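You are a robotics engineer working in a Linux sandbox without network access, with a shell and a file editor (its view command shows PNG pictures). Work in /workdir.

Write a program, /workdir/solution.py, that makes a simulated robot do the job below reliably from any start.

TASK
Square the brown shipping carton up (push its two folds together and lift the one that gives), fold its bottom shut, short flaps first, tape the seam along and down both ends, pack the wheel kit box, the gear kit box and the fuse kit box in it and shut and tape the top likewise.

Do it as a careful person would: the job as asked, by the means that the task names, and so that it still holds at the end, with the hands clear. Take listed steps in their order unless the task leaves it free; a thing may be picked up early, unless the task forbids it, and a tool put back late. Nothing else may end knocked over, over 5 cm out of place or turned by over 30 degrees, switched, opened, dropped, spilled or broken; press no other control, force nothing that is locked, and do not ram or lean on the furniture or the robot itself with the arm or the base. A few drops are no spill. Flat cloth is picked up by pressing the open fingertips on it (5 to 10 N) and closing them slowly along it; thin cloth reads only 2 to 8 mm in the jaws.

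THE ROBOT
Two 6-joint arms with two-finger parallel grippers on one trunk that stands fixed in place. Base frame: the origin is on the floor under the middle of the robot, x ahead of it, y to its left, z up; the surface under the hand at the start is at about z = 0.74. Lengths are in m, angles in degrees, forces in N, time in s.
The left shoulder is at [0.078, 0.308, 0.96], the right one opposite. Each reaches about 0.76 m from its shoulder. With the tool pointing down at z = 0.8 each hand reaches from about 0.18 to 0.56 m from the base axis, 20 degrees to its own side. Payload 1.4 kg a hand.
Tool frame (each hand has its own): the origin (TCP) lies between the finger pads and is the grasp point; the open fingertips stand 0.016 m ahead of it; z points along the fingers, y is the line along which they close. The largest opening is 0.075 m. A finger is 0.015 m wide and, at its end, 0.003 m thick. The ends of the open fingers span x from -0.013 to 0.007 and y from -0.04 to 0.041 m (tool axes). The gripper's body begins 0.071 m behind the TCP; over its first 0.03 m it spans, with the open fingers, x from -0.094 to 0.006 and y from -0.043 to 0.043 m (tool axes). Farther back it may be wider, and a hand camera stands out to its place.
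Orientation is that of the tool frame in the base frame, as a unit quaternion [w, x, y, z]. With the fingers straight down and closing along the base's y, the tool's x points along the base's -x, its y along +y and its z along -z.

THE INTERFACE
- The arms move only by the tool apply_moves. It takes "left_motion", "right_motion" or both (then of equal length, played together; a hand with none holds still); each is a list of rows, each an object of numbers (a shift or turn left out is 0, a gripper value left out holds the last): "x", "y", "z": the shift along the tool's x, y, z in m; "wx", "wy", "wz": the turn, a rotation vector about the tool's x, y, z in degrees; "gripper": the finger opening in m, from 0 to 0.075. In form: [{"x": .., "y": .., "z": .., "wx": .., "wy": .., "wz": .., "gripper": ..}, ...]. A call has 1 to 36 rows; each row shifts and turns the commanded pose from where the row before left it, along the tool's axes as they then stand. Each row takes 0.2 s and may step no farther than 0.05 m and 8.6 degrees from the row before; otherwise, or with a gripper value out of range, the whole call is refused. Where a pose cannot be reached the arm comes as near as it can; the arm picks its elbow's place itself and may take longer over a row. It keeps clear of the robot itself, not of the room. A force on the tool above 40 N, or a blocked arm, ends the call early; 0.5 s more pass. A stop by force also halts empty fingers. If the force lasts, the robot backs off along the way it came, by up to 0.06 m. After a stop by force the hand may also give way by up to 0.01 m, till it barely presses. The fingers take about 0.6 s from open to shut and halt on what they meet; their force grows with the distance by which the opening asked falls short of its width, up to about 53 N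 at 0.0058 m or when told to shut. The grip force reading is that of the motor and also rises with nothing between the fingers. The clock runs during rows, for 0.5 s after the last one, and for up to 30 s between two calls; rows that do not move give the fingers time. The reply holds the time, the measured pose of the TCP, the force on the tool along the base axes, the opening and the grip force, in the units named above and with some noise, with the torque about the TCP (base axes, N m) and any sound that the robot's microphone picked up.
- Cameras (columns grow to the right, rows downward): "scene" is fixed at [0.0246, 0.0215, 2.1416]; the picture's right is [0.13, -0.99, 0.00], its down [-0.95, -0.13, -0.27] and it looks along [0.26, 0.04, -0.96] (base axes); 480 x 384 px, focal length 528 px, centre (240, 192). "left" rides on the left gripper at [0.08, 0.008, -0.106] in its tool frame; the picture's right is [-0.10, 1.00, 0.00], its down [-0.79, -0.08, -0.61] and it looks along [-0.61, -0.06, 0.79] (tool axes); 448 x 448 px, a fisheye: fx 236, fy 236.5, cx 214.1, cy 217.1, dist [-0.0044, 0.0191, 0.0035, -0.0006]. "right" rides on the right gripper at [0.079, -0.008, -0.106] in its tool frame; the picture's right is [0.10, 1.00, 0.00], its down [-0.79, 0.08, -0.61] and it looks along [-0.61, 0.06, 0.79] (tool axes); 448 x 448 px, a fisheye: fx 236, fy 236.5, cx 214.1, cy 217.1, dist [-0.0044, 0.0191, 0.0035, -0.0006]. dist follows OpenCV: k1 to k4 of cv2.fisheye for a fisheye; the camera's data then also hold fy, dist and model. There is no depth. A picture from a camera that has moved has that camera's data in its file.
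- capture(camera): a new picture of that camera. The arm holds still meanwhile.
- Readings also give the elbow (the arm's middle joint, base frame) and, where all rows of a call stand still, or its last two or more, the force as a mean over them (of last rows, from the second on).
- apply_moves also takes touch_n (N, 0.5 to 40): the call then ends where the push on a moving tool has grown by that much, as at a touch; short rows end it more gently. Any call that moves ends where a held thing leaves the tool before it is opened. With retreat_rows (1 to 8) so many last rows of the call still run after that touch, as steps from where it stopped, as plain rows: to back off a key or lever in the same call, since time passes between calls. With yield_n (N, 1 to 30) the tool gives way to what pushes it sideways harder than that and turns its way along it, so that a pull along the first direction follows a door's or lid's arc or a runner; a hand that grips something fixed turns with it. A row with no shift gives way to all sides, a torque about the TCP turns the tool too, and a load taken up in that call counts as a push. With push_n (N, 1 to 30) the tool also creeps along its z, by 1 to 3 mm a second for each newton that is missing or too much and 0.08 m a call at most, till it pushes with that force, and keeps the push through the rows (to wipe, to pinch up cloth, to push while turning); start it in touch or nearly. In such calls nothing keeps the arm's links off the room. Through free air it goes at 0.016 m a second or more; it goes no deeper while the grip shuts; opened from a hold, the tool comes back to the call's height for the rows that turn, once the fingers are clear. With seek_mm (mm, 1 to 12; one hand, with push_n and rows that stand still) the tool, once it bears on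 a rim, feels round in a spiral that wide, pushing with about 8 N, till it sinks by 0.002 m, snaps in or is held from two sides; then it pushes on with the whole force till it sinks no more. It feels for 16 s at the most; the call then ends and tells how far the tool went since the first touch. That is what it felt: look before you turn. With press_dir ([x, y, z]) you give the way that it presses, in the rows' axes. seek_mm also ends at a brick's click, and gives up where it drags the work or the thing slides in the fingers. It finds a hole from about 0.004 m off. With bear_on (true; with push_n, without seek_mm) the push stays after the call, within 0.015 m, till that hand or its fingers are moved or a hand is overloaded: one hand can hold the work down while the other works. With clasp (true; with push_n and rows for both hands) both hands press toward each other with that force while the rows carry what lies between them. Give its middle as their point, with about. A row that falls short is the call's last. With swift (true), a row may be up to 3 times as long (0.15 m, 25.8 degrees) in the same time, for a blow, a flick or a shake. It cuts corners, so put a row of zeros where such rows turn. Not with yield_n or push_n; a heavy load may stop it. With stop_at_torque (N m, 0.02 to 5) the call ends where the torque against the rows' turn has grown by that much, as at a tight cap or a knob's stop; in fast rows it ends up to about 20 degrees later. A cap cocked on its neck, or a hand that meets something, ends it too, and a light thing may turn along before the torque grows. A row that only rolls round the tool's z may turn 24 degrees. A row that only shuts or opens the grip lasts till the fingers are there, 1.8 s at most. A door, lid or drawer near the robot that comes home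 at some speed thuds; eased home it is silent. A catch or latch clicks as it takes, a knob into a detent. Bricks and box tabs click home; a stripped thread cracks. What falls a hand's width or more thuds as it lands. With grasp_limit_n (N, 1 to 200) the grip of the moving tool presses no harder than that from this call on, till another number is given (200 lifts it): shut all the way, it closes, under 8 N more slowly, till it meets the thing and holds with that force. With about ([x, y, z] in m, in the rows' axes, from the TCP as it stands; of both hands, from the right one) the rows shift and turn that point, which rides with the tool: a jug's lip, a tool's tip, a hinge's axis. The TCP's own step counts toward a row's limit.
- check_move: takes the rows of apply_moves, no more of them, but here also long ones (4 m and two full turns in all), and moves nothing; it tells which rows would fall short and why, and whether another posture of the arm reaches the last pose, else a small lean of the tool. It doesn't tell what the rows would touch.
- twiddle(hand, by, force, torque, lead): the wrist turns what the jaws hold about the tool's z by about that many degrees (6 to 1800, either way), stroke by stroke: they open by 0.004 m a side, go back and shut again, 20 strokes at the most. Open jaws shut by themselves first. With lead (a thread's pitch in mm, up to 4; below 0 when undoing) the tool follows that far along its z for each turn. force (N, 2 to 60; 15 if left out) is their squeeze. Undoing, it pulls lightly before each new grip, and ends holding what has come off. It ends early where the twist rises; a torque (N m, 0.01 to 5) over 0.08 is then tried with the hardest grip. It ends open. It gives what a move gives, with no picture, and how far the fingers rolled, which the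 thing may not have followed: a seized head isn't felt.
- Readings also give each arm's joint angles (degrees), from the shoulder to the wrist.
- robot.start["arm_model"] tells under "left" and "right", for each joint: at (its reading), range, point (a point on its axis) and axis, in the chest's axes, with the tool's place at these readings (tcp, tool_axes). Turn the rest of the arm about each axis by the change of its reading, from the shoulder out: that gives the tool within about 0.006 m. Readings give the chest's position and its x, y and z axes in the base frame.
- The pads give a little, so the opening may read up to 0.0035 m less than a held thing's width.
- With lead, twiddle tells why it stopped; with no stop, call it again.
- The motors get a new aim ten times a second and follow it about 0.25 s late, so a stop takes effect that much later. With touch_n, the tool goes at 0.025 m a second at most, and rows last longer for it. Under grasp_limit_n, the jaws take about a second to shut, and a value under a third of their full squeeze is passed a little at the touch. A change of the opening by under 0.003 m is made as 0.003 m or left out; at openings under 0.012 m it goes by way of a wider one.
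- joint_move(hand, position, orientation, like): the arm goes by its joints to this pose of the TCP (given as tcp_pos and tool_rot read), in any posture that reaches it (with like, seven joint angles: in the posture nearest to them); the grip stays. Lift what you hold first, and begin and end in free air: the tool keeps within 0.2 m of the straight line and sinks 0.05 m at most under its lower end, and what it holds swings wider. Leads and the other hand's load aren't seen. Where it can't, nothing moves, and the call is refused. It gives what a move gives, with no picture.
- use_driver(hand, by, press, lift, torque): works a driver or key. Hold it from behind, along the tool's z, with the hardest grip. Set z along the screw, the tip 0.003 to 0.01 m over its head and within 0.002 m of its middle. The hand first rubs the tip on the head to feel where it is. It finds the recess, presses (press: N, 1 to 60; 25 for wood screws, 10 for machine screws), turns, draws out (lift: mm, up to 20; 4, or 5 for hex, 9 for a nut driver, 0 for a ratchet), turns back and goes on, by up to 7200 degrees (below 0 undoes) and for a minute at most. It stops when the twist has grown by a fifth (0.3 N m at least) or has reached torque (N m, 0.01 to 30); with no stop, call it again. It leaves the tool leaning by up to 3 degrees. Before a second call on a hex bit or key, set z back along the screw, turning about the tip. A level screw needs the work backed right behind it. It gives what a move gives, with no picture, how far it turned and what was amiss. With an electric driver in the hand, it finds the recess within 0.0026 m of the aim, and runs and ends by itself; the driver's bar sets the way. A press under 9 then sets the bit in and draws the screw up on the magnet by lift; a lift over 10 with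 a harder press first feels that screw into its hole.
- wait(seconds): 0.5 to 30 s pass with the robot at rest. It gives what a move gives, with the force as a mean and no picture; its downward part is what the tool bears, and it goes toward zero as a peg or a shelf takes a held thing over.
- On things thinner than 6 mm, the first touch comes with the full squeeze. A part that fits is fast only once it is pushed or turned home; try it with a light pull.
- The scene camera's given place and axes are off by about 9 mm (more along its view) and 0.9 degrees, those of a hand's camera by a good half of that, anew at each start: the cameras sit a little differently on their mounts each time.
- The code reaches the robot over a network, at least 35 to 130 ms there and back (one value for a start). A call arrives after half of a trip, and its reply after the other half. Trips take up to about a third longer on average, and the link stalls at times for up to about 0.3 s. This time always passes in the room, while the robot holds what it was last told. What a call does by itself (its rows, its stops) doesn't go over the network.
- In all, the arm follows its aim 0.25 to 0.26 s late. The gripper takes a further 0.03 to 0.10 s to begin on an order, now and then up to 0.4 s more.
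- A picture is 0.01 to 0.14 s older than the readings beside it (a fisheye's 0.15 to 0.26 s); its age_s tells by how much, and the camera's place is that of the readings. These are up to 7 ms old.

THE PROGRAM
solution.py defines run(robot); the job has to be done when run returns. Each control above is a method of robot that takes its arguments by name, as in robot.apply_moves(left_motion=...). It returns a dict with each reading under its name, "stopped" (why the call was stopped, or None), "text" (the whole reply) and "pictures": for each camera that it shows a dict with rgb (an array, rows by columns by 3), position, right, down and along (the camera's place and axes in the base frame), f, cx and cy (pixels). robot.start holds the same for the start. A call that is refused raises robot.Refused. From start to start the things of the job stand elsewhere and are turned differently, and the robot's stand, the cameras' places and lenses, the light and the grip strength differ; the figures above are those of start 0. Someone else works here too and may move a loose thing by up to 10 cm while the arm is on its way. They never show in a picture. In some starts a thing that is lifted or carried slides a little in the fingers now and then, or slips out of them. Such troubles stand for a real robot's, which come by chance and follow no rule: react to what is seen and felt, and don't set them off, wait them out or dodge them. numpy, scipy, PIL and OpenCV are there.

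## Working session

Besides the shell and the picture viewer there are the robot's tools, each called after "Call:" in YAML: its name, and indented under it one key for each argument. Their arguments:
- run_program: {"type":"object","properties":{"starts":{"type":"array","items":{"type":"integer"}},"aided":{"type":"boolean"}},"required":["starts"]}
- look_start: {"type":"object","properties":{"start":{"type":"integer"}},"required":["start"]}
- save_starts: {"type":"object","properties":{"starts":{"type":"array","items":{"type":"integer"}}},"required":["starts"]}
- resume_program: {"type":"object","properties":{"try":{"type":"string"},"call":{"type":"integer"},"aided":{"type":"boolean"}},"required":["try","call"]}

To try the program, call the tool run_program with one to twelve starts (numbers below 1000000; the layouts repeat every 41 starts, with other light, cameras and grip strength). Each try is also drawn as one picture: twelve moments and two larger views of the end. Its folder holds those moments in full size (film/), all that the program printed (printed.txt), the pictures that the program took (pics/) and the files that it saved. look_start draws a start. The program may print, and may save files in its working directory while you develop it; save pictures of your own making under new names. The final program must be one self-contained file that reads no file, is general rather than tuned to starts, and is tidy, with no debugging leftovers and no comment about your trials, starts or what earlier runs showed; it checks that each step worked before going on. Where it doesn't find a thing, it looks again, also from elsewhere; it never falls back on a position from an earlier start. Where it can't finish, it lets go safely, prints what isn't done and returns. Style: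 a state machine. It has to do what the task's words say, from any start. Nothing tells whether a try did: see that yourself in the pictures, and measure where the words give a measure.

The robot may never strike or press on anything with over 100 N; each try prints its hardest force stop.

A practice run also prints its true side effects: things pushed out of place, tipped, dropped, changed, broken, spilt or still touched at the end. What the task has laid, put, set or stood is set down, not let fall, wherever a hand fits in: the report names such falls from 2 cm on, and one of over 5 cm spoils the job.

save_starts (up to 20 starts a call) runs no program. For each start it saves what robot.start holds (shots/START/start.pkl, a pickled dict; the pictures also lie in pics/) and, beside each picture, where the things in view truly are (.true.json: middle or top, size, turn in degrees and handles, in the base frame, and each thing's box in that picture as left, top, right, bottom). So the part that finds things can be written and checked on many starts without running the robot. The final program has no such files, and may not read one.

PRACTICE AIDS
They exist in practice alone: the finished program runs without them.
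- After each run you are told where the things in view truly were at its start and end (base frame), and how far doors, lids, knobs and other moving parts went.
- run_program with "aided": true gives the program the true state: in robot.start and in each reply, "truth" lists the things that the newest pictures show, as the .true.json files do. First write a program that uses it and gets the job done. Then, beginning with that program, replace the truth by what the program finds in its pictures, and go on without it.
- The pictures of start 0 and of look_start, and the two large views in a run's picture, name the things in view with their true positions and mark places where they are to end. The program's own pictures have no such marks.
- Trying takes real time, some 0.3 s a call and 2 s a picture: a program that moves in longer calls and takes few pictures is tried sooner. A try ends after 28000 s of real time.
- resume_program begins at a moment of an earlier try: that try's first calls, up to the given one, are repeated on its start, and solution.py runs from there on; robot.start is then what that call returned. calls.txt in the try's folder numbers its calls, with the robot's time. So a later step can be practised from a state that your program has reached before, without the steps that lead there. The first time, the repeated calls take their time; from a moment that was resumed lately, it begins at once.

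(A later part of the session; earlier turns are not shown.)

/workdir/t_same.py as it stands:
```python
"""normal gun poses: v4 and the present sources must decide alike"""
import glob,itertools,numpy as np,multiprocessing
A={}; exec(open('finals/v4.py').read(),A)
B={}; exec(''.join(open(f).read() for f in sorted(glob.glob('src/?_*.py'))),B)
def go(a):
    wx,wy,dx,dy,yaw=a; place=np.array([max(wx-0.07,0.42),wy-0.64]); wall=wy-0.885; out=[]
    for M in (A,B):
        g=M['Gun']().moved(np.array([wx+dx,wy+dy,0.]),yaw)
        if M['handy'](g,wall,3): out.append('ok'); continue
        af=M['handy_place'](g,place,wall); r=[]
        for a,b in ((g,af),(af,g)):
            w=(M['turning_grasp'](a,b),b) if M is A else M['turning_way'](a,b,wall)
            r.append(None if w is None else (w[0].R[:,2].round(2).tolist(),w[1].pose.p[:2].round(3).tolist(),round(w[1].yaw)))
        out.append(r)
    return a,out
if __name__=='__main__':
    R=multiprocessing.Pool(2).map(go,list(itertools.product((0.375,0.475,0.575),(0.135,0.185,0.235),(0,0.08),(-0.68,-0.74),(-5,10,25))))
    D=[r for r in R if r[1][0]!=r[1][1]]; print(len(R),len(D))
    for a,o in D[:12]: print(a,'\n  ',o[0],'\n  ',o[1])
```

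```bash
cd /workdir; cat src/e_skills.py
```

```text
# ---------------------------------------------------------------- squaring the carton up and moving it

SHUT = dict.fromkeys(HANDS, 0.0)
TRAVEL = dict(arc=True, step=0.05, turn=8)
SETTLE = 4  # rows at rest before a picture, which is older than the readings
PARK = {'left': Pose((0.3, 0.42, 1.03), down(0, 20)), 'right': Pose((0.33, -0.36, 1.08), down(0, 20))}


def reachable(*keys, margin=3):
    return all(inverse(hand, goal)[1] > margin for key in keys for hand, goal in key.items())


def eased(hand, goal, about=None):
    """The goal, leant about the fingertips (or that point) toward the shoulder as far as the arm needs to reach it."""
    about = goal.at(TIP) if about is None else about
    axis = np.cross(about - shoulder(hand), Z)
    leant = (Pose(about, rot(axis, angle)) @ goal.shifted(-about) for angle in range(0, 61, 3))
    return next((pose for pose in leant if reachable({hand: pose}, margin=5)), goal)


def easy(key):
    return {hand: eased(hand, goal) for hand, goal in key.items()}


def raised(key, by):
    return easy({hand: goal.free().shifted(by * Z) for hand, goal in key.items()})


def pointing(hand, points, flattest):
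    """The most upright way for the fingers to touch all of these points, or None. A hand held flat lies on its side,
    which keeps its camera off the table."""
    for pitch in range(10, flattest + 1, 5):
        R = down(azimuth(np.mean(points, 0) - shoulder(hand)), pitch) @ rot(Z, 90 * SIDE[hand] * (pitch > 55))
        if reachable(*({hand: touch(point, R)} for point in points), margin=12):
            return R


def drag(rig, paths, press, flattest=55):
    """Press the shut fingertips on the first point of their path and draw them along it."""
    tools = {hand: pointing(hand, path, flattest) for hand, path in paths.items()}
    if any(R is None for R in tools.values()):
        raise Trouble('the fingertips cannot reach there')
    pulls = {hand: np.vstack([np.zeros(3), -0.55 * unit(np.diff(path, axis=0) + 1e-9)]) for hand, path in paths.items()}
    keys = [{hand: touch(paths[hand][k], R, force=press * (Z + pulls[hand][k])) for hand, R in tools.items()} for k in range(5)]
    rig.move(raised(keys[0], 0.05), grip=dict.fromkeys(tools, 0.0), **TRAVEL)
    rig.move(raised(keys[0], 0.01), *keys, step=0.012, turn=3, rest=1)
    rig.move(raised(keys[-1], 0.01), raised(keys[-1], 0.06))


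def slide(rig, carton, place, turn):
    """Slide the flat carton to the place and turn it."""
    way = heading(90 - turn / 2)
    arm = way * min(np.array([0.155, 0.095]) / np.maximum(np.abs(way @ carton.pose.R)[::2], 1e-6))

    def tracks(arms, turn):
        return {hand: [carton.moved(t * (place - carton.pose.p), t * turn).pose.at(arm @ carton.pose.R)
                       for t in np.linspace(0, 1, 5)] for hand, arm in arms.items()}

    place = np.r_[place[:2], carton.pose.p[2]]
    paths = tracks({'left': arm, 'right': -arm}, turn)
    if pointing('left', paths['left'], 55) is None:
        paths, turn = tracks({'right': np.zeros(3)}, 0), 0
    drag(rig, paths, 6)
    return carton.moved(place - carton.pose.p, turn)


def ridge(angle):
    """Where the fold that gives is, from the carton's foot, at that spread."""
    return np.array([0, -Carton.LENGTH / 2 - Carton.WIDTH * cos(angle), Carton.WIDTH * sin(angle)])


def block(lean, force, gap=0.0):
    """The left fingertips on the table, beside the fold that stays down. They chatter if they slide tip first, so
    they wait there for the right hand to bring the carton up to them."""
    return touch((0, Carton.LENGTH / 2 + 0.005 + gap, 0), down(0, 15, -lean), force=(0, force, 5.5))


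def prise(rig, carton, push):
    """Push the two folds together and lift the right one. If they come no nearer, the carton is laid down again."""
    def hands(angle, force, gap=0.0):
        tip = ridge(angle) - (0, 0.005 + gap, np.interp(angle, [0, 8, 90], [0, 0.003, 0.02]))
        tool = down(0, 15, np.interp(angle, [8, 45, 100], [-3, 5, 20]))
        back = max(force - (np.interp(force, [10, 20], [10, 3]) if angle == 0 else 3), 0)
        return carton.foot.key(left=block(35 + max(angle - 30, 0) / 5, back, max(gap - 0.022, 0)),
                               right=touch(tip, tool, force=(0, -force, 3 if angle == 0 else -1.5)))

    def span():
        return np.linalg.norm(rig.pose('left').at(TIP) - rig.pose('right').at(TIP))

    carton = carton.moved(0.01 * carton.site.R[:, 1])
    rig.move(raised(hands(0, 0, 0.022), 0.05), grip=SHUT, **TRAVEL)
    rig.move(raised(hands(0, 0, 0.022), 0.006), hands(0, 0, 0.022), *(hands(0, force) for force in range(3, 18)), step=0.01)
    flat = span()
    rig.move(*(hands(0, force) for force in range(18, push + 1)), hands(8, push), hands(16, 0.8 * push), step=0.005)
    rig.move(hands(26, 10), hands(40, 6), hands(55, 3.5), step=0.012)
    if span() < flat - 0.025:
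        carton = carton.opened(45)
        rig.move(*(hands(angle, 3.5) for angle in (70, 85, 100)), step=0.012)
        rig.move(*(hands(angle, 0) for angle in (85, 70, 55, 40)), hands(30, 0, 0.03), step=0.02)
    else:
        rig.move(*(hands(angle, 3) for angle in (40, 25, 5)), hands(5, 0, 0.03), step=0.02)
    rig.move(raised(hands(60, 0, 0.085), 0.04))
    return carton


def square(rig, carton, most, hold):
    """Straddle the upper right fold and bend the walls past square, since they spring back."""
    def fork(angle, effort=1.0):
        lead = min(0.012, 0.025 * cos(angle) / sin(angle)) - 0.003
        tip = ridge(angle) + (0, lead, np.interp(angle, [70, 95], [-0.012, -0.02]))
        goal = touch(tip, down(0, 15, 25), (0, -0.03, 0.016),
                     -effort * np.interp(angle, [45, 70, 100, 135], [0, 2.5, 3.5, 2]) * Y)
        return goal.loaded(goal.at((0, 0.03, 0.016)), effort * np.interp(angle, [85, 105, 135], [0, 7, 6]) * Z)

    carton = carton.moved(0.008 * carton.site.R[:, 1])
    foot, first = carton.foot, carton.spread
    away = foot.key(left=block(48, 0), right=fork(first, 0).shifted(-0.033 * Y))
    rig.move(raised(away, 0.06), grip={'left': 0.0, 'right': 0.06}, **TRAVEL)
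    rig.move(raised(away, 0.006), foot.key(left=block(48, 0), right=fork(first, 0).shifted(-0.02 * Y)),
             *(foot.key(left=block(48, 1.5), right=fork(a)) for a in np.linspace(first, 105, 7)), step=0.012)
    rig.move(foot.key(left=block(48, 0, 0.04).free().shifted(0.03 * Z)),
             foot.key(left=block(35, 0, 0.14).free().shifted(0.16 * Z)))
    rig.move(*(foot.key(right=fork(a)) for a in np.linspace(110, most, 5)), step=0.01)
    rig.wait(hold)
    rig.move(*(foot.key(right=fork(a, k)) for a, k in zip(np.linspace(most, 85, 7), np.linspace(0.7, 0, 7))), step=0.012)
    rig.move(foot.key(right=fork(85, 0).shifted((0, -0.03, 0.05))))
    return carton.opened(90)


def clasp(site, point, pitch, gap=0.0, force=0.0, lean=38):
    """The closed fingertips of both hands against the end walls, on either side of the point."""
    return site.key(**{hand: touch(point + side * (0.116 + gap) * Y, down(0, pitch, -lean * side), (-0.003, 0, 0.016),
                                   side * force * Y) for hand, side in SIDE.items()})


def tumble(rig, carton, place):
    """Lift the carton by its end walls, off its centre, so that it swings by a quarter turn, and set it down."""
    pivot = np.array([(-0.03, 0, 0), (-0.04, 0, -0.008), (-0.032, 0, 0)][carton.turns])
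    after, site = carton.tipped(90).placed(place, 90), carton.site
    top = max(carton.tipped(a).pose.p[2] + (rot(Y, a) @ pivot)[2] for a in range(0, 91, 10)) + 0.012
    end = rot(Y, 90) @ pivot

    def aloft(t, height, pitch):
        between = site.toward(after.site, t)
        return clasp(between, (pivot + t * (end - pivot)) * [1, 1, 0] + (height - between.p[2]) * Z, pitch, force=5.5)

    low = site.at(pivot)[2]
    last = next((pitch for pitch in range(-15, 24, 3) if reachable(aloft(1, top, pitch), clasp(after.site, end, pitch))), 24)
    first = min(last + 70, 62)
    rig.move(raised(clasp(site, pivot, first, 0.04), 0.1), grip=SHUT, **TRAVEL)
    rig.move(clasp(site, pivot, first, 0.02))
    rig.move(clasp(site, pivot, first), aloft(0, low, first), step=0.008)
    rig.move(*(aloft(t, low + rise * (top - low), first + roll * (last - first))
               for t, rise, roll in ((0.1, 0.4, 0.15), (0.5, 0.8, 0.45), (0.9, 1, 0.8), (1, 1, 1))), step=0.012, turn=4, rest=4)
    rig.move(clasp(after.site, end - 0.004 * Z, last, force=5.5), clasp(after.site, end, last, 0.003), step=0.006)
    rig.move(clasp(after.site, end, last + 10, 0.025), raised(clasp(after.site, end, 20, 0.05), 0.1), step=0.015)
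    return after


def shift(rig, carton, place, yaw):
    """Take the standing carton by its end walls and slide it to the place and the direction."""
    after = carton.placed(place, yaw)
    sites = [carton.site.toward(after.site, t) for t in np.linspace(0, 1, 5)]
    point, lean = (-0.035 * X, 26) if min(carton.bends(Y, -Y)) > 70 else (0 * X, 38)

    def finger(hand, site, pitch, steeper, gap=0.0, force=0.0):
        return clasp(site, point + 0.002 * steeper * Z, pitch, gap, force, lean - steeper)[hand]

    def ease(hand, way):
        return min(12, *(inverse(hand, finger(hand, site, *way, 0.02))[1] for site in sites))

    choices = [(pitch, steeper) for steeper in (0, 8, 15) for pitch in range(10, 71, 5)]
    ways = {hand: max(choices, key=functools.partial(ease, hand)) for hand in HANDS}

    def hands(site, gap=0.0, force=0.0):
        return {hand: finger(hand, site, *way, gap, force) for hand, way in ways.items()}

    rig.move(raised(hands(sites[0], 0.035), 0.13), grip=SHUT, **TRAVEL)
    rig.move(hands(sites[0], 0.02))
    rig.move(hands(sites[0]), *(hands(site, force=6) for site in sites), hands(sites[-1], 0.02), step=0.008, turn=3)
    rig.move(raised(hands(sites[-1], 0.035), 0.13))
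    return after


# ---------------------------------------------------------------- folding the flaps


def facing(side, angle):
    """The directions along and across a flap on that side, at that angle."""
    return cos(angle) * Z - sin(angle) * side, sin(angle) * Z + cos(angle) * side


def on_flap(site, hand, side, angle, radius, lean, gap=0.0, push=0.0, press=0.0, twist=0.0):
    """The shut fingertips on the outside of the flap on that side (at a radius below zero: on its wall), pushing
    across it and pressing toward its hinge. At a lean of 40 the fingers' edge stands upright."""
    along, across = facing(side, angle)
    hinge = 0.111 * side + 0.047 * Z if side[1] else 0.077 * side + (0, 0.045, 0.051)
    point, force = hinge + radius * along + (0.002 + gap) * across, push * across + press * along
    if side[0] > 0:
        return site.key(left=touch(point + 0.003 * across, rot(Y, 1.7 * lean - 25) @ down(-90, 42), force=force))
    corner = (np.interp(angle, [60, 130], [-0.008, 0.007]), 0, 0.016)
    tools = (rot(Y, -tilt) @ down(azimuth(-side) + twist, lean) for tilt in range(4, 41, 3))
    goals = [site @ touch(point, tool, corner, force) for tool in tools]
    return {hand: next((goal for goal in goals if reachable({hand: goal}, margin=6)), goals[-1])}


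def crease(rig, carton, side, hold):
    """Fold a flap down level while the other hand backs the wall opposite, and let it spring back halfway.

    The fingers' slanting edge pushes it from above, because the open tube collapses when squeezed from end to end.
    """
    hand, other = HANDS if side.sum() > 0 else HANDS[::-1]
    flap = functools.partial(on_flap, carton.site, hand, side)
    brace = functools.partial(on_flap, carton.site, other, -side, 0, -0.012, 43, twist=25 * side[0])
    rig.move(raised(flap(0, 0.056, 0, 0.025), 0.05) | raised(brace(0.03), 0.1), grip=SHUT, **TRAVEL)
    rig.move(flap(0, 0.06, 0, 0.025) | brace(0.01), step=0.02)
    angle, more = 10, 0.0
    for _ in range(14):
        push = (1 if side[1] else 1.45) * (np.interp(angle, [0, 30, 45], [2, 4.5, 6.5]) + np.clip(more, -2, 5))
        radius, lean, gap, press = (np.interp(angle, [20, 40], [0.056, 0.062]), np.interp(angle, [44, 88], [0, 20]),
                                    0.022 * max(sin(36 - angle), 0), np.interp(angle, [25, 40], [3, 0]))
        rig.move(flap(angle, radius, lean, gap, push, press) | brace(0, max(push * cos(angle) - 2, 1)), step=0.008)
        lag = (rig.pose(hand).at(TIP) - rig.goal(hand).at(TIP)) @ carton.site.R @ facing(side, angle)[1]
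        if angle == 90:
            break
        angle, more = min(angle + np.clip(11 - 900 * lag, -5, 16), 90), more + 250 * lag
    rig.wait(hold)
    rig.move(flap(50, 0.062, 20) | brace(0.01), easy(flap(15, 0.11, 30)) | raised(brace(0.03), 0.1), step=0.02)
    return carton.folded(50, carton.upper(side))


def overfold(rig, carton, hold):
    """Bend both short flaps deep into the carton, so that they spring back no farther than to level."""
    def both(*stroke):
        return on_flap(carton.site, 'left', Y, *stroke) | on_flap(carton.site, 'right', -Y, *stroke)

    rig.move(both(10, 0.11, 35), grip=SHUT, **TRAVEL)
    rig.move(both(25, 0.062, 35), both(55, 0.06, 35, 0, 1.5), both(90, 0.058, 35, 0, 4.5), both(115, 0.055, 30, 0, 5),
             both(135, 0.052, 24, 0, 5.5), both(148, 0.05, 20, 0, 6), step=0.01)
    rig.wait(hold)
    rig.move(both(125, 0.052, 27), both(90, 0.058, 35), both(45, 0.062, 35), both(10, 0.11, 35), step=0.015)
    return carton.folded(90, carton.upper(Y), carton.upper(-Y))


def straddle(site, up, force=0.0):
    """The left fingertips over the two long flaps, one on each."""
    return site.key(left=touch((0, 0.045, 0.051 + up), down(-90, 42), (0, 0, 0.014), force * Z))


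def hold_shut(rig, carton):
    rig.move(straddle(carton.site, 0.09), grip={'left': 0.07}, **TRAVEL)
    rig.move(straddle(carton.site, 0.06), straddle(carton.site, 0.03, 3), straddle(carton.site, 0.012, 10), step=0.01)
    rig.move(straddle(carton.site, 0.004, 13.5), grip={'left': 0.052}, rest=2)
    return carton.folded(90, carton.upper(X), carton.upper(-X))


# ---------------------------------------------------------------- picking up and setting down


def carried(thing, grasp, up=0.0):
    """The goal of the tool that holds the thing that far above its pose."""
    pose = thing.pose.shifted(up * Z)
    return (pose @ grasp).loaded(pose.at(thing.CENTRE), -thing.weight * Z)


def take(rig, hand, thing, grasp):
    """Look at the thing once more from just above it, and grasp it."""
    rig.move(raised({hand: thing.pose @ grasp}, thing.rise), grip={hand: 0.075}, **TRAVEL)
    rig.move(raised({hand: thing.pose @ grasp}, 0.06), rest=SETTLE)
    thing = thing.checked([rig.view(hand)])
    if thing.fit < thing.sure:
        raise Trouble('the %s is no longer where it was' % thing.name)
    rig.move(raised({hand: thing.pose @ grasp}, 0.035), {hand: thing.pose @ grasp}, step=0.012, rest=2)
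    if not -0.006 < rig.grip(hand, 0.0, thing.squeeze) - thing.width < 0.006 + 0.03 * abs(grasp.R[2, 1]):
        rig.grip(hand, 0.075)
        raise Trouble('the fingers missed the ' + thing.name)
    rig.held = hand, thing, grasp
    return thing


def grasp_seen(rig):
    """The grasp as the hand's own picture shows it, since things settle and slide in the fingers."""
    hand, thing, grasp = rig.held
    view, pose = rig.view(hand), rig.pose(hand) @ grasp.inverse()
    slips = np.mgrid[-14:15, -4:5, -22:13].reshape(3, -1).T / 1000
    support = view.support(*thing.but(pose=pose).seen(view), (slips @ pose.R.T)[:, None], rough=True).mean(1)
    if support.max() < 0.12:
        raise Trouble('the %s has slipped in the fingers' % thing.name)
    return grasp.shifted(-slips[support.argmax()])


def lower(rig, thing):
    """Lower the held thing to that pose; by how much it stays above it."""
    hand, _, grasp = rig.held
    rig.move({hand: carried(thing, grasp, 0.01)}, step=0.015)
    rig.move({hand: (thing.pose @ grasp).loaded(thing.pose.p, 1.5 * Z)}, step=0.005, rest=2)
    if rig.empty():
        raise Trouble('the %s has slipped from the fingers' % thing.name)
    return rig.pose(hand).p[2] - rig.goal(hand).p[2]


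def release(rig, rise, opening):
    hand = rig.held[0]
    rig.grip(hand, opening)
    here = {hand: rig.goal(hand)}
    rig.move(raised(here, 0.035), step=0.012)
    rig.move(raised(here, rise))
    rig.held = None


def put(rig, thing, opening=0.075):
    """Set the held thing down in that pose, let go and rise."""
    lower(rig, thing)
    release(rig, thing.rise, opening)
    return thing


def let_go(rig):
    """Lower the held thing straight down till something bears it, and open the fingers."""
    hand = rig.held[0]
    with contextlib.suppress(Trouble):
        while max(rig.pose(hand).p[2] - 0.015, TABLE) < rig.goal(hand).p[2]:
            rig.move({hand: rig.goal(hand).shifted(-0.01 * Z)}, step=0.005)
    release(rig, 0.08, 0.075)


def withdraw(rig):
    """Draw the low hands back along their fingers and up."""
    for hand in HANDS:
        goal = rig.goal(hand)
        if goal.p[2] < 1.0:
            back = eased(hand, goal.free().shifted(-0.04 * goal.R[:, 2]))
            rig.move({hand: back}, raised({hand: back}, np.clip(0.98 - back.p[2], 0.01, 0.12)), step=0.015)
    rig.regain()


# ---------------------------------------------------------------- the tape gun

TAPING_GRASP = Pose(Gun.GRIP, down(180, -20))


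def roomy(goals, wall, margin):
    """Whether the right hand reaches these goals, with its wrist motor, its camera and its body clear of the wall."""
    def bulges(goal):
        points, axes, _ = links('right', inverse('right', goal)[0])
        return np.vstack([points[4] - 0.075 * axes[4], goal.at([(0.08, 0, -0.106), (-0.08, 0, -0.09)])])

    return all(reachable({'right': goal}, margin=margin) and bulges(goal)[:, 1].min() > wall + 0.036 for goal in goals)


def handy(gun, wall, margin):
    """Whether the right hand can take the gun for taping where it lies."""
    goal = gun.pose @ TAPING_GRASP
    return (-20 < gun.yaw < 80 and roomy([goal], wall + 0.003 * margin, margin)
            and reachable({'right': goal.shifted(0.04 * Z)}, margin=margin))


def handy_place(gun, place, wall):
    """The gun, turned and moved toward the place no more than it takes to be handy; from far off, all the way."""
    way = np.r_[place - gun.pose.p[:2], 0]
    shares = np.linspace(0, 1, 5) if np.linalg.norm(way) < 0.19 else [1]
    for share, turn in itertools.product(shares, sorted(range(180, -180, -5), key=abs)):
        if handy(gun.moved(share * way, turn), wall, 9):
            return gun.moved(share * way, turn)
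    raise Trouble('there is no place where the tape gun is handy')


def turning_way(gun, after, wall):
    """The grasp that brings the gun farthest toward that pose, and where to; None if no grasp reaches it."""
    tools = [down(0, pitch) for pitch in range(10, 51, 5)] + [down(180, pitch) for pitch in (-20, -10, 0, 10, 20, -35)]
    for (share, margin), tool in itertools.product(((1, 8), (1, -2), (0.7, 3), (0.45, 3), (0.25, 3)), tools):
        grasp, stages = Pose(Gun.GRIP, tool), [gun.but(pose=gun.pose.toward(after.pose, share * k / 4)) for k in range(5)]
        if roomy((carried(at, grasp, 0.012) for at in stages), wall, margin):
            return grasp, stages[-1]


def draw_in(rig, gun, place):
    """Draw the gun toward the near side of the place, with the fingertips on its roll or behind its smooth plate."""
    spot, behind = (gun.pose.at((-0.03, 0.006, 0.01)), 0.045) if gun.heel else (gun.pose.at(Gun.ROLL), 0.025)
    way = np.clip(np.r_[place - spot[:2], 0] - 0.06 * X, -0.12, 0.12)
    drag(rig, {'right': [spot - behind * unit(way + 1e-9) + t * way for t in np.linspace(0, 1, 5)]}, 5.5, 80)
    return gun.moved(way)


def topple(rig, gun):
    """Tip the gun that stands on an edge over by the top of its roll, on to its plate."""
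    side = gun.heel / 90
    edge, top = np.array([Gun.ROLL[0], 0.029 * side, -0.029]), (0, -0.02 * side, 0.11)
    drag(rig, {'right': [gun.pose.at(edge + rot(X, -side * angle) @ top) for angle in np.linspace(0, 48, 5)]}, 5)
    return gun.moved(0.075 * side * gun.pose.R[:, 1])


def turn_over(rig, gun, place, wall):
    """Pinch the end of the handle, lift it till the gun hangs in the fingers, and lay the gun down the other way up.

    A gun whose handle is out of reach is drawn in instead.
    """
    def hanging(tool, angle):
        return easy({'right': tool.loaded(tool.p, -gun.weight * (0.4 + 0.6 * sin(angle)) * Z)})

    def laying(after, roll, angle):
        length = np.interp(angle, [65, 80, 90], [0.265, 0.27, 0.295])
        point = (0.14 - length * cos(angle), -0.017, length * sin(angle))
        return hanging(after.pose @ Pose(point, rot(Y, -20 - angle / 4) @ down(roll + 180)), angle)

    for yaw, roll, pitch in itertools.product(sorted(range(-160, 200, 20), key=abs), (0, 180), (15, 0, 30, -15)):
        grasp = Pose((-0.122, 0.017, -0.009), down(roll, pitch))
        after = gun.but(pose=Pose((*place, gun.pose.p[2]), rot(Z, yaw)))
        lift = [hanging((gun.pose @ grasp).shifted(0.305 * sin(angle) * Z), angle) for angle in (5, 30, 90)]
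        lay = [laying(after, roll, angle) for angle in (90, 80, 65, 45, 25, 10, 0)]
        if roomy([gun.pose @ grasp] + [key['right'] for key in lift + lay], wall, 3):
            take(rig, 'right', gun.but(squeeze=20), grasp)
            rig.move(*lift, step=0.015, turn=5)
            rig.move(lay[0], arc=True, step=0.02, turn=5)
            rig.move(*lay[1:], step=0.015, turn=5)
            release(rig, gun.rise, 0.058)
            return after
    return draw_in(rig, gun, place)


def rolling(site, grasp, along, up, slope, out=0.0, lift=0.0):
    """The gun on the seam, with the roller at that place, the handle at that slope, and a force on the roller.

    Held out level, the hand stands a little higher and points a little higher than it reads. Along the seam's near
    end the arm's joints turn back, and the roller trails sideways.
    """
    R = rot(Y, 4) @ rot(X, slope) @ np.column_stack([-Y, Z, -X])
    roller = np.array([np.interp(along, [0.03, 0.08, 0.115, 0.123], [-0.0055, 0.001, 0.001, -0.005]), along, up - 0.006])
    goal = carried(Gun().but(pose=Pose(roller - R @ Gun.ROLLER, R)), grasp)
    return site.key(right=goal.loaded(roller, np.array([0, out, lift])))


def trail(rig, *keys, step=0.005):
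    """Move the gun through the keys; by how far its roller stays behind."""
    rig.move(*keys, step=step, turn=4)
    roller = rig.held[2].inverse().at(Gun.ROLLER)
    return np.linalg.norm((rig.pose('right').at(roller) - rig.goal('right').at(roller))[:2])


def tape(rig, carton):
    """Roll the tape up the far end, along the seam and down the near end, and cut it there."""
    site, end, top = carton.site, 0.123, 0.065
    rig.heard.clear()
    rig.move(easy(rolling(site, TAPING_GRASP, -0.18, 0.15, 90)), arc=True, step=0.04, turn=6)
    roll = functools.partial(rolling, site, grasp_seen(rig))
    press = functools.partial(on_flap, site @ Pose((-0.006, 0.034, 0), np.eye(3)), 'left', X, 90)
    rig.move(roll(-end - 0.03, 0.07, 100), roll(-end - 0.025, -0.005, 100), step=0.015, rest=1)
    trail(rig, roll(-end, -0.005, 100), roll(-end, -0.005, 100, -5.5), roll(-end, 0.045, 100, -5.5),
          roll(-end, 0.057, 100, -2.5))
    if 'rip' not in rig.heard:
        raise Trouble('the tape has not taken on the end wall')
    if all(trail(rig, roll(-0.11, up, 98), roll(-0.094, up, 95)) > 0.011 for up in (0.068, 0.075, 0.082)):
        raise Trouble('the roller does not come over the edge')
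    if trail(rig, roll(-0.092, top, 95, -1, 6), roll(-0.08, top, 90, -1, 8), roll(-0.04, top, 76, 0, 8)) > 0.035:
        raise Trouble('the roller has caught on the carton')
    rig.move(straddle(site, 0.03))
    rig.move(press(-0.03, 35, 0.035), grip={'left': 0.0})
    rig.move(press(0.012, 35, 0.015), press(0.012, 35, -0.002, 16), step=0.012)
    if trail(rig, roll(0, top, 55, 0, 8), roll(0.04, top, 38, 0, 8), roll(0.08, top, 28, 0, 8), step=0.008) > 0.035:
        raise Trouble('the roller has caught on the carton')
    trail(rig, roll(0.115, top, 25, 0, 7), roll(0.125, top, 25, 0, 3), roll(0.132, 0.06, 25), roll(0.13, 0.035, 28),
          roll(end, 0.035, 28, 6), roll(end, -0.008, 34, 6))
    for slope in range(40, 65, 4):
        if not rig.cut():
            trail(rig, roll(end, -0.008, slope, 5))
    rig.move(roll(end + 0.035, -0.005, 45), step=0.008)
    rig.move(press(0.012, 35, 0.04))
    rig.move({'left': PARK['left']}, **TRAVEL)
    rig.move(roll(end + 0.04, 0.12, 55), roll(-0.1, 0.12, 75), easy(roll(-0.18, 0.15, 90)))


# ---------------------------------------------------------------- the kit boxes


def grasp_of(kit, along=0.0, pitch=0.0, lean=0.0):
    """The tool's pose in the kit's own axes: across its width, with the higher fingertip well below its top."""
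    return touch((along, 0, max(kit.size[2] - 0.018 - 0.03 * sin(lean), 0.03 * sin(lean))), down(0, pitch, lean))


def hand_over(rig, kit, carton, place):
    """The left hand sets the kit down where the right one reaches it."""
    kit = kit.headed(-90)
    after = kit.but(pose=Pose((*place, TABLE), rot(Z, -90)))
    beside = kit.but(pose=Pose((kit.pose.p[0], min(kit.pose.p[1], place[1] + 0.1), kit.pose.p[2]), after.pose.R))
    room = max(carton.site.local(kit.pose.p)[1] - 0.13, 0.02)
    pitches = [pitch for pitch in range(8, 57, 8) if 0.094 * cos(pitch) - 0.071 * sin(pitch) < room][:2]
    grasps = (grasp_of(kit, 0, pitch, lean) for lean in range(0, 37, 3) for pitch in pitches)
    grasp = next((g for g in grasps if reachable(*({'left': carried(at, g, 0.015)} for at in (kit, beside)))), None)
    if grasp is None:
        raise Trouble('the %s is out of reach' % kit.name)
    kit = take(rig, 'left', kit, grasp)
    rig.move(*({'left': carried(at, grasp, up)} for at, up in ((kit, 0.012), (beside, 0.012), (after, 0.02))), step=0.02)
    return put(rig, after)


def stowing_grasp(kit, berth, stage):
    """The right hand's grasp for that berth, if it reaches the kit. At the hand-over place it may lean to do so."""
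    way, (off, pitch) = kit.pose.p[:2] - stage, berth[3:]
    grasps = (grasp_of(kit, off, pitch + more) for more in (range(0, 19, 3) if np.linalg.norm(way) < 0.03 else [0]))
    if way[1] > -0.016:
        return next((g for g in grasps if reachable({'right': carried(kit.headed(90), g)}, margin=9)), None)


def stow(rig, kit, grasp, carton, berth):
    """The right hand sets the kit on the carton's floor, at the only angle at which the gripper fits in there.

    It passes the flaps nearer to the middle and then moves out to the wall, clear of the kits that are in already.
    """
    across, along, tilt, off, pitch = berth
    tool = carton.site @ Pose((across, along, -0.047), rot(Y, -tilt) @ rot(Z, 90)) @ grasp_of(kit, off, pitch)
    after, out = kit.but(pose=tool @ grasp.inverse()), math.copysign(0.006, across) * carton.site.R[:, 0]
    kit = take(rig, 'right', kit.headed(90), grasp)
    rig.move(*({'right': eased('right', carried(at, grasp, 0.235))} for at in (kit, after.moved(-out))))
    rig.move(*({'right': carried(after.moved(-out), grasp, up)} for up in (0.14, 0.075)), step=0.015)
    for spot in (after, after.moved(out)):
        rig.move({'right': carried(spot, grasp, 0.055)}, step=0.015)
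        if lower(rig, spot) < 0.024:
            release(rig, 0.18, kit.width + 0.006)
            return spot
    raise Trouble('something is in the way of the ' + kit.name)
```

```bash
cd /workdir; cat src/f_job.py
```

```text
# ---------------------------------------------------------------- the job

SURVEY = {
    'left': [(16, 41, 49, 66, 58, 82), (22, 16, 136, -15, 45, 77), (-8, 2, 117, 65, 48, 97), (64, 1, 98, 78, 142, 82),
             (69, -29, 108, 72, 130, 59), (47, 14, 123, 21, 131, -51), (41, 29, 93, 69, 91, -89), (-8, 23, 77, 69, 45, -59)],
    'right': [(-31, 0, 146, 9, 54, 84), (39, -23, 120, 71, 141, 40), (-23, 44, 73, 77, 58, 46), (-6, 43, 40, 79, 115, 37),
              (13, 30, 88, 79, 127, -56), (30, 4, 115, 58, 128, -90), (9, 17, 76, 75, 59, -69), (-25, 24, 80, 65, 70, -67)]}
BERTHS = [(0.039, -0.03, 10, 0.022, -3), (-0.033, 0.0, -5, 0.0, 0), (0.039, 0.058, 9, -0.023, 18)]
SIGHT = unit([-0.2, 0, 1])
STANCES = [{'left': (-20, 24), 'right': (20, 24)}, {'left': (10, 33), 'right': (50, 33)}]
LIMITS = dict(survey=3, look=120, decide=200, lay=12, open=8, square=4, tumble=9, fold_short=16, fold_long=20, tape=14,
              inspect=6, put_back=8, pack=24, recover=16)


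class Job:
    """The state machine. Each state is a method that returns the next one; `decide` picks it by what was last seen."""

    def __init__(self, robot):
        self.rig, self.tries = Rig(robot), collections.Counter()
        self.carton, self.gun, self.kits = Carton(), Gun(), kits()
        self.before, self.mat, self.gun_home, self.taped, self.packed = None, None, None, 0, 0

    def run(self):
        state = self.survey
        while state and self.tries[state.__name__] < LIMITS[state.__name__]:
            self.tries[state.__name__] += 1
            try:
                state = state()
            except Trouble as trouble:
                print('%s: %s' % (state.__name__, trouble))
                state = self.recover
        if state:
            self.give_up()

    # ------------------------------------------------------------ seeing

    def viewpoint(self, hand, target, turn, pitch, distance):
        """The tool's pose whose camera shows the target, as nearly at that turn, pitch and distance as the arm can."""
        camera, pitches = self.rig.arms[hand].mount.p, sorted(range(0, 61, 3), key=lambda other: abs(other - pitch))
        for share, farther, pitch in itertools.product((1, 0.7, 0.4, 0), (1, 0.85, 1.2), pitches):
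            R = down(azimuth(target - shoulder(hand)) + share * turn, pitch)
            goal = Pose(target - R @ (camera + farther * distance * SIGHT), R)
            if reachable({hand: goal}, margin=5):
                return goal
        raise Trouble('the %s hand cannot look at %s' % (hand, np.round(target, 2)))

    def views_of(self, target, stance, distance=0.42):
        self.rig.move({hand: self.viewpoint(hand, target, *stance[hand], distance) for hand in stance},
                      grip=dict.fromkeys(stance, 0.075), rest=SETTLE, **TRAVEL)
        views = [self.rig.view(hand) for hand in stance]
        if len(stance) == 2:
            self.rig.regain()
        return views

    def survey(self):
        """Look around with both hands, calibrate the arms by the pictures and find the things in them."""
        rig, views, roll = self.rig, [], 8 * (self.tries['survey'] - 1) * np.eye(6)[5]
        for pair in zip(*SURVEY.values()):
            rig.move({hand: forward(hand, q + roll) for hand, q in zip(HANDS, pair)}, rest=SETTLE, **TRAVEL)
            views += [rig.view(hand) for hand in HANDS]
        errors, share = calibrate(views, {hand: arm.mount for hand, arm in rig.arms.items()})
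        for hand, arm in rig.arms.items():
            arm.errors = errors[hand]
        for view in views:
            view.pose = camera_pose(view.hand, view.q, rig.arms[view.hand].mount, errors[view.hand])
        self.carton, self.gun, *anchors = (thing.found(views) for thing in (self.carton, self.gun, *self.kits))
        rows = [[kit.but(pose=anchor.pose).moved(kit.seat - anchor.seat).snapped(views, 0.016, 6) for kit in self.kits]
                for anchor in anchors]
        self.kits = max(rows, key=lambda row: sum(kit.fit for kit in row))
        if share < 0.3 or min(self.carton.fit, self.gun.fit, np.mean([kit.fit for kit in self.kits])) < Thing.sure / 2:
            return self.survey
        self.mat = np.median([kit.pose.p - kit.seat for kit in self.kits], 0)
        return self.look

    def look(self):
        """Find the carton: as the last step was to leave it, or as it was before that step."""
        views, aim = [], self.carton
        for stance in STANCES:
            views += self.views_of(aim.pose.p, stance)
            seen = self.carton.refined(views)
            if seen.fit < 1.25 * seen.sure:
                seen = best([seen] + [guess.refined(views, 60) for guess in (self.carton, self.before) if guess])
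            if seen.fit < seen.sure:
                seen = best([seen] + [self.carton.moved(side * 0.2 * Y).refined(views, 30) for side in (1, -1)])
            if seen.fit > 1.25 * seen.sure and seen.near(aim, 0.05, 180):
                break
            aim = seen if seen.fit > seen.sure else aim
        if seen.fit < seen.sure:
            raise Trouble('the carton is not to be seen')
        self.carton = self.before = seen.folded(90, slice(self.taped)).rested()
        return self.decide

    def find(self, hand, thing):
        """Look for a kit box or the gun where it should be, then around there and from elsewhere."""
        views, target, thing = [], thing.pose.p, thing.but(screens=self.carton.pose.at(self.carton.panels()))
        for stance, distance in (((0, 8), 0.32), ((25, 25), 0.4), ((-25, 35), 0.42)):
            views += self.views_of(target, {hand: stance}, distance)
            seen = thing.refined(views)
            if seen.fit < 1.5 * seen.sure:
                seen = best([seen, self.settled(thing.strayed(views)).checked(views)])
            if seen.fit > seen.sure:
                return seen
        raise Trouble('the %s is not to be seen' % thing.name)

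    def settled(self, thing):
        """The thing at the height of what it stands on."""
        if not isinstance(thing, Kit):
            return thing
        padded = self.carton.holds(thing) or (np.abs(thing.pose.p - self.mat)[:2] < (0.14, 0.075)).all()
        return thing.moved((TABLE + 0.008 * padded - thing.pose.p[2]) * Z)

    # ------------------------------------------------------------ deciding

    @property
    def wall(self):
        """Where the wall is that the table ends at, on the right."""
        return self.mat[1] - 0.885

    def place(self, step):
        """Where the carton, a kit or the gun is to be for a step: within reach, and clear of the other things."""
        x, y, _ = self.mat
        near, left, right = max(x - 0.1, 0.39), min(y - 0.22, -0.05), max(y - 0.44, self.gun.pose.p[1] + 0.26, -0.28)
        return np.array({'spin': (x - 0.07, y - 0.35), 'square': (max(x - 0.125, 0.39), y - 0.395),
                         'tumble': (max(x - 0.08, 0.39), left), 'fold': (near, left),
                         'tape': (max(near, 0.44), min(y - 0.225, -0.145)), 'pack': (near, right),
                         'stage': (max(x - 0.155, 0.31), self.carton.pose.p[1] + (0.23, 0.235, 0.28)[self.packed % 3]),
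                         'gun': (max(x - 0.07, 0.42), y - 0.64)}[step])

    def astray(self, step, yaw, distance=0.02, turn=5):
        return (np.linalg.norm(self.carton.pose.p[:2] - self.place(step)) > distance
                or abs(wrap(self.carton.yaw - yaw, 360 if self.carton.spread < 10 else 180)) > turn)

    def decide(self):
        carton = self.carton
        if self.rig.cut():
            return self.inspect
        if carton.spread < 10:
            return self.lay if self.astray('square', 90) else self.open
        if carton.turns == 0 and abs(carton.spread - 90) > 5:
            return self.square
        if self.gun_home and (self.taped == 2 or carton.turns != (1, 3)[self.taped]):
            return self.put_back
        if self.taped == 2:
            return None
        if carton.turns != (1, 3)[self.taped]:
            return self.tumble
        if self.taped and self.packed < 3:
            return self.pack
        return self.fold_short if min(carton.bends(Y, -Y)) < 70 and max(carton.bends(X, -X)) < 30 else self.fold_long

    # ------------------------------------------------------------ the steps

    def lay(self):
        turn = wrap(90 - self.carton.yaw)
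        self.carton = slide(self.rig, self.carton, self.place('spin' if abs(turn) > 40 else 'square'), np.clip(turn, -40, 40))
        return self.look

    def open(self):
        self.carton = prise(self.rig, self.carton, min(24 + self.tries['open'], 27))
        return self.look

    def square(self):
        self.carton = square(self.rig, self.carton, 135, 6 * self.tries['square'])
        return self.look

    def tumble(self):
        if self.carton.turns == 1 and self.astray('fold', 90, 0.06, 12):
            self.carton = shift(self.rig, self.carton, self.place('fold'), 90)
        else:
            self.carton = tumble(self.rig, self.carton, self.place('tumble'))
        return self.look

    def fold_short(self):
        fresh = [side for side in (-Y, Y) if self.carton.bends(side)[0] < 35]
        if self.astray('fold', 90, 0.04, 10):
            self.carton = shift(self.rig, self.carton, self.place('fold'), 90)
        elif fresh:
            self.carton = crease(self.rig, self.carton, fresh[0], 0.5)
        else:
            self.carton = overfold(self.rig, self.carton, 8)
        return self.look

    def fold_long(self):
        fresh = [side for side in (-X, X) if self.carton.bends(side)[0] < 38]
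        if self.astray('tape', 128, 0.02, 4.5):
            self.carton = shift(self.rig, self.carton, self.place('tape'), 127)
        elif fresh:
            self.carton = crease(self.rig, self.carton, fresh[0], 4)
        else:
            return self.tape
        return self.look

    def find_gun(self):
        """Find the gun, and get it back on its plate if a slip has left it otherwise."""
        for _ in range(6):
            seen = self.find('right', self.gun)
            self.gun = seen.but(heel=0)
            if not seen.heel:
                return
            if seen.heel == 180:
                self.gun = turn_over(self.rig, seen, self.place('gun'), self.wall).but(heel=0)
            else:
                self.gun = topple(self.rig, seen).but(heel=0)
        raise Trouble('the tape gun does not come to lie on its plate')

    def take_gun(self, grasp):
        self.gun = take(self.rig, 'right', self.gun, grasp)
        self.gun_home = self.gun_home or self.gun

    def move_gun(self, after):
        """Bring the gun a step nearer to that pose."""
        way = turning_way(self.gun, after, self.wall)
        if way is None:
            self.gun = draw_in(self.rig, self.gun, self.place('gun'))
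            return
        grasp, after = way
        self.take_gun(grasp)
        self.rig.move(*({'right': carried(at, grasp, 0.012)} for at in (self.gun, after)), step=0.015, turn=4)
        self.gun = put(self.rig, after, 0.058)

    def ready_gun(self):
        for _ in range(7):
            self.find_gun()
            if handy(self.gun, self.wall, 3):
                return
            self.move_gun(handy_place(self.gun, self.place('gun'), self.wall))
        raise Trouble('the tape gun does not come to lie ready')

    def tape(self):
        """Lay the gun ready if need be, hold the long flaps shut with the left hand and tape with the right one."""
        rig = self.rig
        self.carton = hold_shut(rig, self.carton)
        self.ready_gun()
        self.take_gun(TAPING_GRASP)
        low, high = carried(self.gun, TAPING_GRASP, 0.07), eased('right', carried(self.gun.moved(0.03 * Y), TAPING_GRASP, 0.2))
        rig.move({'right': low}, {'right': high}, step=0.02)
        tape(rig, self.carton)
        rig.move({'right': high}, arc=True, step=0.04, turn=6)
        rig.move({'right': low}, step=0.02)
        put(rig, self.gun, 0.058)
        return self.inspect

    def inspect(self):
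        """The seam counts as taped if it stays shut and the tape shows all along it and down both ends."""
        self.carton = self.carton.sealed(self.taped + 1)
        self.look()
        views = (self.views_of(self.carton.site.at((0, 0.06, 0.05)), {'left': (0, 33)}, 0.36)
                 + self.views_of(self.carton.site.at((0, -0.112, 0.03)), {'right': (75, 20)}, 0.3))
        shut, bare = min(self.carton.bends(X, -X)) > 70, self.carton.bare_spots(views)
        if shut and (not bare or self.tries['inspect'] >= 3):
            if bare:
                print('Not done: covering all of the %s seam and its ends with tape' % ('bottom', 'top')[self.taped])
            self.taped, self.tries['inspect'] = self.taped + 1, 0
        self.carton = self.carton.sealed(self.taped)
        self.rig.heard.clear()
        return self.decide

    def put_back(self):
        self.find_gun()
        if self.gun.near(self.gun_home, 0.02, 10):
            self.gun_home = None
            return self.look
        self.move_gun(self.gun_home)
        return self.put_back

    def pack(self):
        """Bring the next kit box a step nearer to its berth. One that was lost over the carton may lie in it unseen."""
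        if self.astray('pack', 90, 0.03, 8):
            self.carton = shift(self.rig, self.carton, self.place('pack'), 90)
            return self.look
        kit, berth, stage = self.kits[self.packed], BERTHS[self.packed], self.place('stage')
        hand = 'right' if self.carton.holds(kit) or stowing_grasp(kit, berth, stage) else 'left'
        self.rig.move({other: PARK[other] for other in HANDS if other != hand}, **TRAVEL)
        try:
            kit = self.find(hand, kit)
        except Trouble:
            if not self.carton.holds(kit):
                raise
        self.kits[self.packed] = kit
        if not self.carton.holds(kit):
            if hand == 'left':
                self.kits[self.packed] = hand_over(self.rig, kit, self.carton, stage)
                return self.pack
            grasp = stowing_grasp(kit, berth, stage)
            if grasp is None:
                return self.pack
            kit = self.kits[self.packed] = stow(self.rig, kit, grasp, self.carton, berth)
        self.look()
        self.packed += self.carton.holds(kit)
        return self.decide

    # ------------------------------------------------------------ when something goes wrong

    def recover(self):
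        """Draw the hands back. What one of them still holds goes back; what it has lost is sought below it."""
        rig = self.rig
        if rig.held and rig.empty():
            (hand, thing, grasp), rig.held = rig.held, None
            lost = self.settled(thing.moved(((rig.pose(hand) @ grasp.inverse()).p - thing.pose.p) * [1, 1, 0]))
            if isinstance(thing, Kit):
                self.kits[self.packed] = lost
            else:
                self.gun = lost
        withdraw(rig)
        if rig.held:
            hand, thing, grasp = rig.held
            rig.move(raised({hand: rig.goal(hand)}, max(1.0 - rig.goal(hand).p[2], 0)))
            rig.move({hand: eased(hand, carried(thing, grasp, 0.2))}, arc=True, step=0.04, turn=6)
            put(rig, thing)
        return self.survey if self.mat is None else self.look

    def give_up(self):
        with contextlib.suppress(Trouble):
            self.recover()
        with contextlib.suppress(Trouble):
            if self.rig.held:
                let_go(self.rig)
            withdraw(self.rig)
        steps = ['squaring the carton up', 'shutting and taping its bottom', *('packing the ' + kit.name for kit in self.kits),
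                 'shutting and taping its top']
        done = (self.carton.turns > 0) + self.taped + self.packed
        print('Not done: ' + ', '.join(steps[done:] + ['putting the tape gun back'] * bool(self.gun_home)))


def run(robot):
    Job(robot).run()
```

```bash
cd /workdir; export OMP_NUM_THREADS=1; sed -i 's/def go(a):/def go(arg):/; s/wx,wy,dx,dy,yaw=a;/wx,wy,dx,dy,yaw=arg;/; s/return a,out/return arg,out/' t_same.py; timeout 500 python t_same.py 2>&1 | tail -40
```

```text
108 6
(0.375, 0.135, 0, -0.74, 25) 
   [([0.17, 0.0, -0.98], [0.409, -0.53], 25), ([0.17, 0.0, -0.98], [0.375, -0.605], 25)] 
   [([0.17, 0.0, -0.98], [0.397, -0.555], 20), ([0.17, 0.0, -0.98], [0.375, -0.605], 25)]
(0.375, 0.185, 0, -0.74, 25) 
   [([0.17, 0.0, -0.98], [0.409, -0.48], 25), ([0.17, 0.0, -0.98], [0.375, -0.555], 25)] 
   [([0.17, 0.0, -0.98], [0.397, -0.505], 20), ([0.17, 0.0, -0.98], [0.375, -0.555], 25)]
(0.475, 0.135, 0.08, -0.74, 25) 
   [([0.64, 0.0, -0.77], [0.454, -0.53], 25), ([0.64, 0.0, -0.77], [0.555, -0.605], 25)] 
   [None, ([0.26, 0.0, -0.97], [0.525, -0.582], 25)]
(0.575, 0.135, 0, -0.74, 25) 
   [([0.71, 0.0, -0.71], [0.522, -0.53], 35), ([0.71, 0.0, -0.71], [0.575, -0.605], 25)] 
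   [None, ([0.57, 0.0, -0.82], [0.559, -0.582], 28)]
(0.575, 0.135, 0.08, -0.74, 25) 
   [([0.77, 0.0, -0.64], [0.542, -0.53], 35), ([0.77, 0.0, -0.64], [0.655, -0.605], 25)] 
   [None, ([0.71, 0.0, -0.71], [0.593, -0.564], 30)]
(0.575, 0.185, 0.08, -0.74, 25) 
   [([0.77, 0.0, -0.64], [0.542, -0.48], 40), ([0.77, 0.0, -0.64], [0.655, -0.555], 25)] 
   [None, ([0.71, 0.0, -0.71], [0.621, -0.532], 30)]
```

```bash
cd /workdir; ls shots | wc -l; ls shots | tr '\n' ' '; ls shots/1 shots/1/pics; cat shots/1/pics/*scene*.true.json | head -60; cat starts.py | head -30; grep -n "def turning_grasp" -A14 finals/v4.py; grep -n "def handy" -A12 finals/v4.py
```

```text
71
0 1 10 11 12 123 126 13 138 14 141 145 147 149 15 150 152 153 154 157 158 159 16 161 162 163 17 172 174 176 179 18 185 19 191 197 2 20 209 21 22 23 24 25 26 27 28 29 3 30 31 32 33 34 35 36 37 38 39 4 40 41 42 43 5 6 7 8 82 83 9 shots/1:
pics
start.pkl

shots/1/pics:
000_left.json
000_left.png
000_left.true.json
000_right.json
000_right.png
000_right.true.json
000_scene.json
000_scene.png
000_scene.true.json
{"time_s": 0.0, "things": [{"name": "brown shipping carton", "centre": [0.371, -0.18, 0.742], "size": [0.22, 0.101, 0.004], "yaw": -62.0, "tilt": 0, "foot_top_z": [0.74, 0.743]}, {"name": "wheel kit box", "centre": [0.425, 0.185, 0.765], "size": [0.09, 0.055, 0.034], "yaw": -90.0, "tilt": 0, "foot_top_z": [0.748, 0.782], "box": [156, 165, 193, 191]}, {"name": "brown shipping carton inside", "top": [0.332, -0.201, 0.818], "size": [0.208, 0.138], "yaw": -62.0}, {"name": "gear kit box", "centre": [0.517, 0.185, 0.768], "size": [0.095, 0.052, 0.04], "yaw": -90.0, "tilt": 0, "foot_top_z": [0.748, 0.788], "box": [153, 131, 192, 157]}, {"name": "fuse kit box", "centre": [0.337, 0.185, 0.762], "size": [0.075, 0.045,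 0.028], "yaw": -90.0, "tilt": 0, "foot_top_z": [0.748, 0.776], "box": [160, 201, 192, 222]}, {"name": "oak board", "centre": [0.35, 0.44, 0.865], "size": [0.2, 0.13, 0.03], "yaw": -90.0, "tilt": 0, "foot_top_z": [0.85, 0.88], "box": [11, 175, 104, 238]}, {"name": "brown shipping carton back bottom flap", "centre": [0.363, -0.354, 0.751], "handles": [[0.354, -0.4, 0.751]], "moves": "turns", "axis": [0.47, -0.88, 0.0], "pivot": [0.397, -0.336, 0.751], "now": 0.0, "shut_open": [90.0, 0.0], "box": [340, 165, 405, 221]}, {"name": "brown shipping carton front bottom flap", "centre": [0.293, -0.222, 0.742], "handles": [[0.25, -0.205, 0.742]], "moves": "turns", "axis": [-0.47, 0.88, 0.0], "pivot": [0.326, -0.204, 0.742], "now": 0.0, "shut_open": [90.0, 0.0], "box": [293, 197, 356, 252]}, {"name": "sanding block", "centre": [0.51, 0.4, 0.865], "size": [0.11, 0.062, 0.03], "yaw": -90.0, "tilt": 0, "foot_top_z": [0.85, 0.88], "box": [51, 124, 102, 155]}, {"name": "brown shipping carton left bottom flap", "centre": [0.28, -0.189, 0.748], "handles": [[0.265, -0.224, 0.749]], "moves": "turns", "axis": [0.47, -0.88, 0.03], "pivot": [0.313, -0.171, 0.748], "now": 0.0, "shut_open": [90.0, 0.0], "box": [291, 197, 353, 251]}, {"name": "brown shipping carton back wall", "centre": [0.442, -0.312, 0.751], "moves": "turns", "axis": [-0.88, -0.47, 0.0], "pivot": [0.493, -0.409, 0.749], "now": 178.0, "shut_open": [90.0, 0.0], "box": [316, 124, 393, 198]}, {"name": "battery lead", "centre": [0.444, 0.623, 0.854], "size": [0.134, 0.013, 0.008], "yaw": -90.0, "tilt": 0, "foot_top_z": [0.85, 0.858]}, {"name": "brown shipping carton left wall", "centre": [0.355, -0.149, 0.748], "moves": "turns", "axis": [-0.88, -0.47, 0.0], "pivot": [0.39, -0.215, 0.749], "now": 2.0, "shut_open": [90.0, 0.0], "box":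 [270, 167, 338, 227]}, {"name": "battery lead", "centre": [0.48, 0.623, 0.854], "size": [0.134, 0.013, 0.008], "yaw": -90.0, "tilt": 0, "foot_top_z": [0.85, 0.858], "box": [3, 155, 14, 161]}, {"name": "brown shipping carton back top flap", "centre": [0.52, -0.271, 0.751], "handles": [[0.546, -0.257, 0.751]], "moves": "turns", "axis": [-0.47, 0.88, 0.0], "pivot": [0.486, -0.289, 0.751], "now": 0.0, "shut_open": [90.0, 0.0], "box": [301, 103, 382, 165]}, {"name": "brown shipping carton front top flap", "centre": [0.449, -0.138, 0.742], "handles": [[0.476, -0.124, 0.742]], "moves": "turns", "axis": [0.47, -0.88, 0.0], "pivot": [0.416, -0.156, 0.742], "now": 0.0, "shut_open": [90.0, 0.0], "box": [255, 143, 317, 195]}]}import json
def things(s):
    T={}
    for c in ['scene','right','left']:
        for t in json.load(open(f'shots/{s}/pics/000_{c}.true.json'))['things']: T[t['name']]=t
    return T
1221:def turning_grasp(gun, after):
1222-    grasps = [Pose(Gun.GRIP, down(0, pitch)) for pitch in range(10, 51, 5)]
1223-    easy_ones = (g for g in grasps if reachable(*({'right': carried(at, g, 0.012)} for at in (gun, after)), margin=8))
1224-    return next(easy_ones, grasps[-1])
1225-
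1226-
1227-def topple(rig, gun):
1228-    """Tip the gun that stands on its edge over by the top of its roll, on to the side that it should lie on."""
1229-    edge = np.array([Gun.ROLL[0], 0.029, -0.029])
1230-    drag(rig, {'right': [gun.pose.at(edge + rot(X, -angle) @ (0, -0.02, 0.11)) for angle in np.linspace(0, 48, 5)]}, 5)
1231-    return gun.moved(0.075 * gun.pose.R[:, 1])
1232-
1233-
1234-def rolling(site, grasp, along, up, slope, out=0.0, lift=0.0):
1235-    """The gun on the seam, with the roller at that place, the handle at that slope, and a force on the roller.
1204:def handy(gun, wall, margin):
1205-    """Whether the right hand can take the gun for taping where it lies, with its wrist motor clear of the wall."""
1206-    goal = gun.pose @ TAPING_GRASP
1207-    points, axes, _ = links('right', inverse('right', goal)[0])
1208-    return (reachable({'right': goal}, {'right': goal.shifted(0.04 * Z)}, margin=margin)
1209-            and (points[4] - 0.075 * axes[4])[1] > wall + 0.036 + 0.003 * margin)
1210-
1211-
1212:def handy_place(gun, place, wall):
1213-    """The gun, turned and moved toward the place no more than it takes to be handy."""
1214-    way = np.r_[place - gun.pose.p[:2], 0]
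1215-    for share, turn in itertools.product(np.linspace(0, 1, 5), range(0, 80 - round(gun.yaw), 5)):
1216-        if handy(gun.moved(share * way, turn), wall, 9):
1217-            return gun.moved(share * way, turn)
1218-    raise Trouble('the tape gun cannot be taken')
1219-
1220-
1221-def turning_grasp(gun, after):
1222-    grasps = [Pose(Gun.GRIP, down(0, pitch)) for pitch in range(10, 51, 5)]
1223-    easy_ones = (g for g in grasps if reachable(*({'right': carried(at, g, 0.012)} for at in (gun, after)), margin=8))
1224-    return next(easy_ones, grasps[-1])
```

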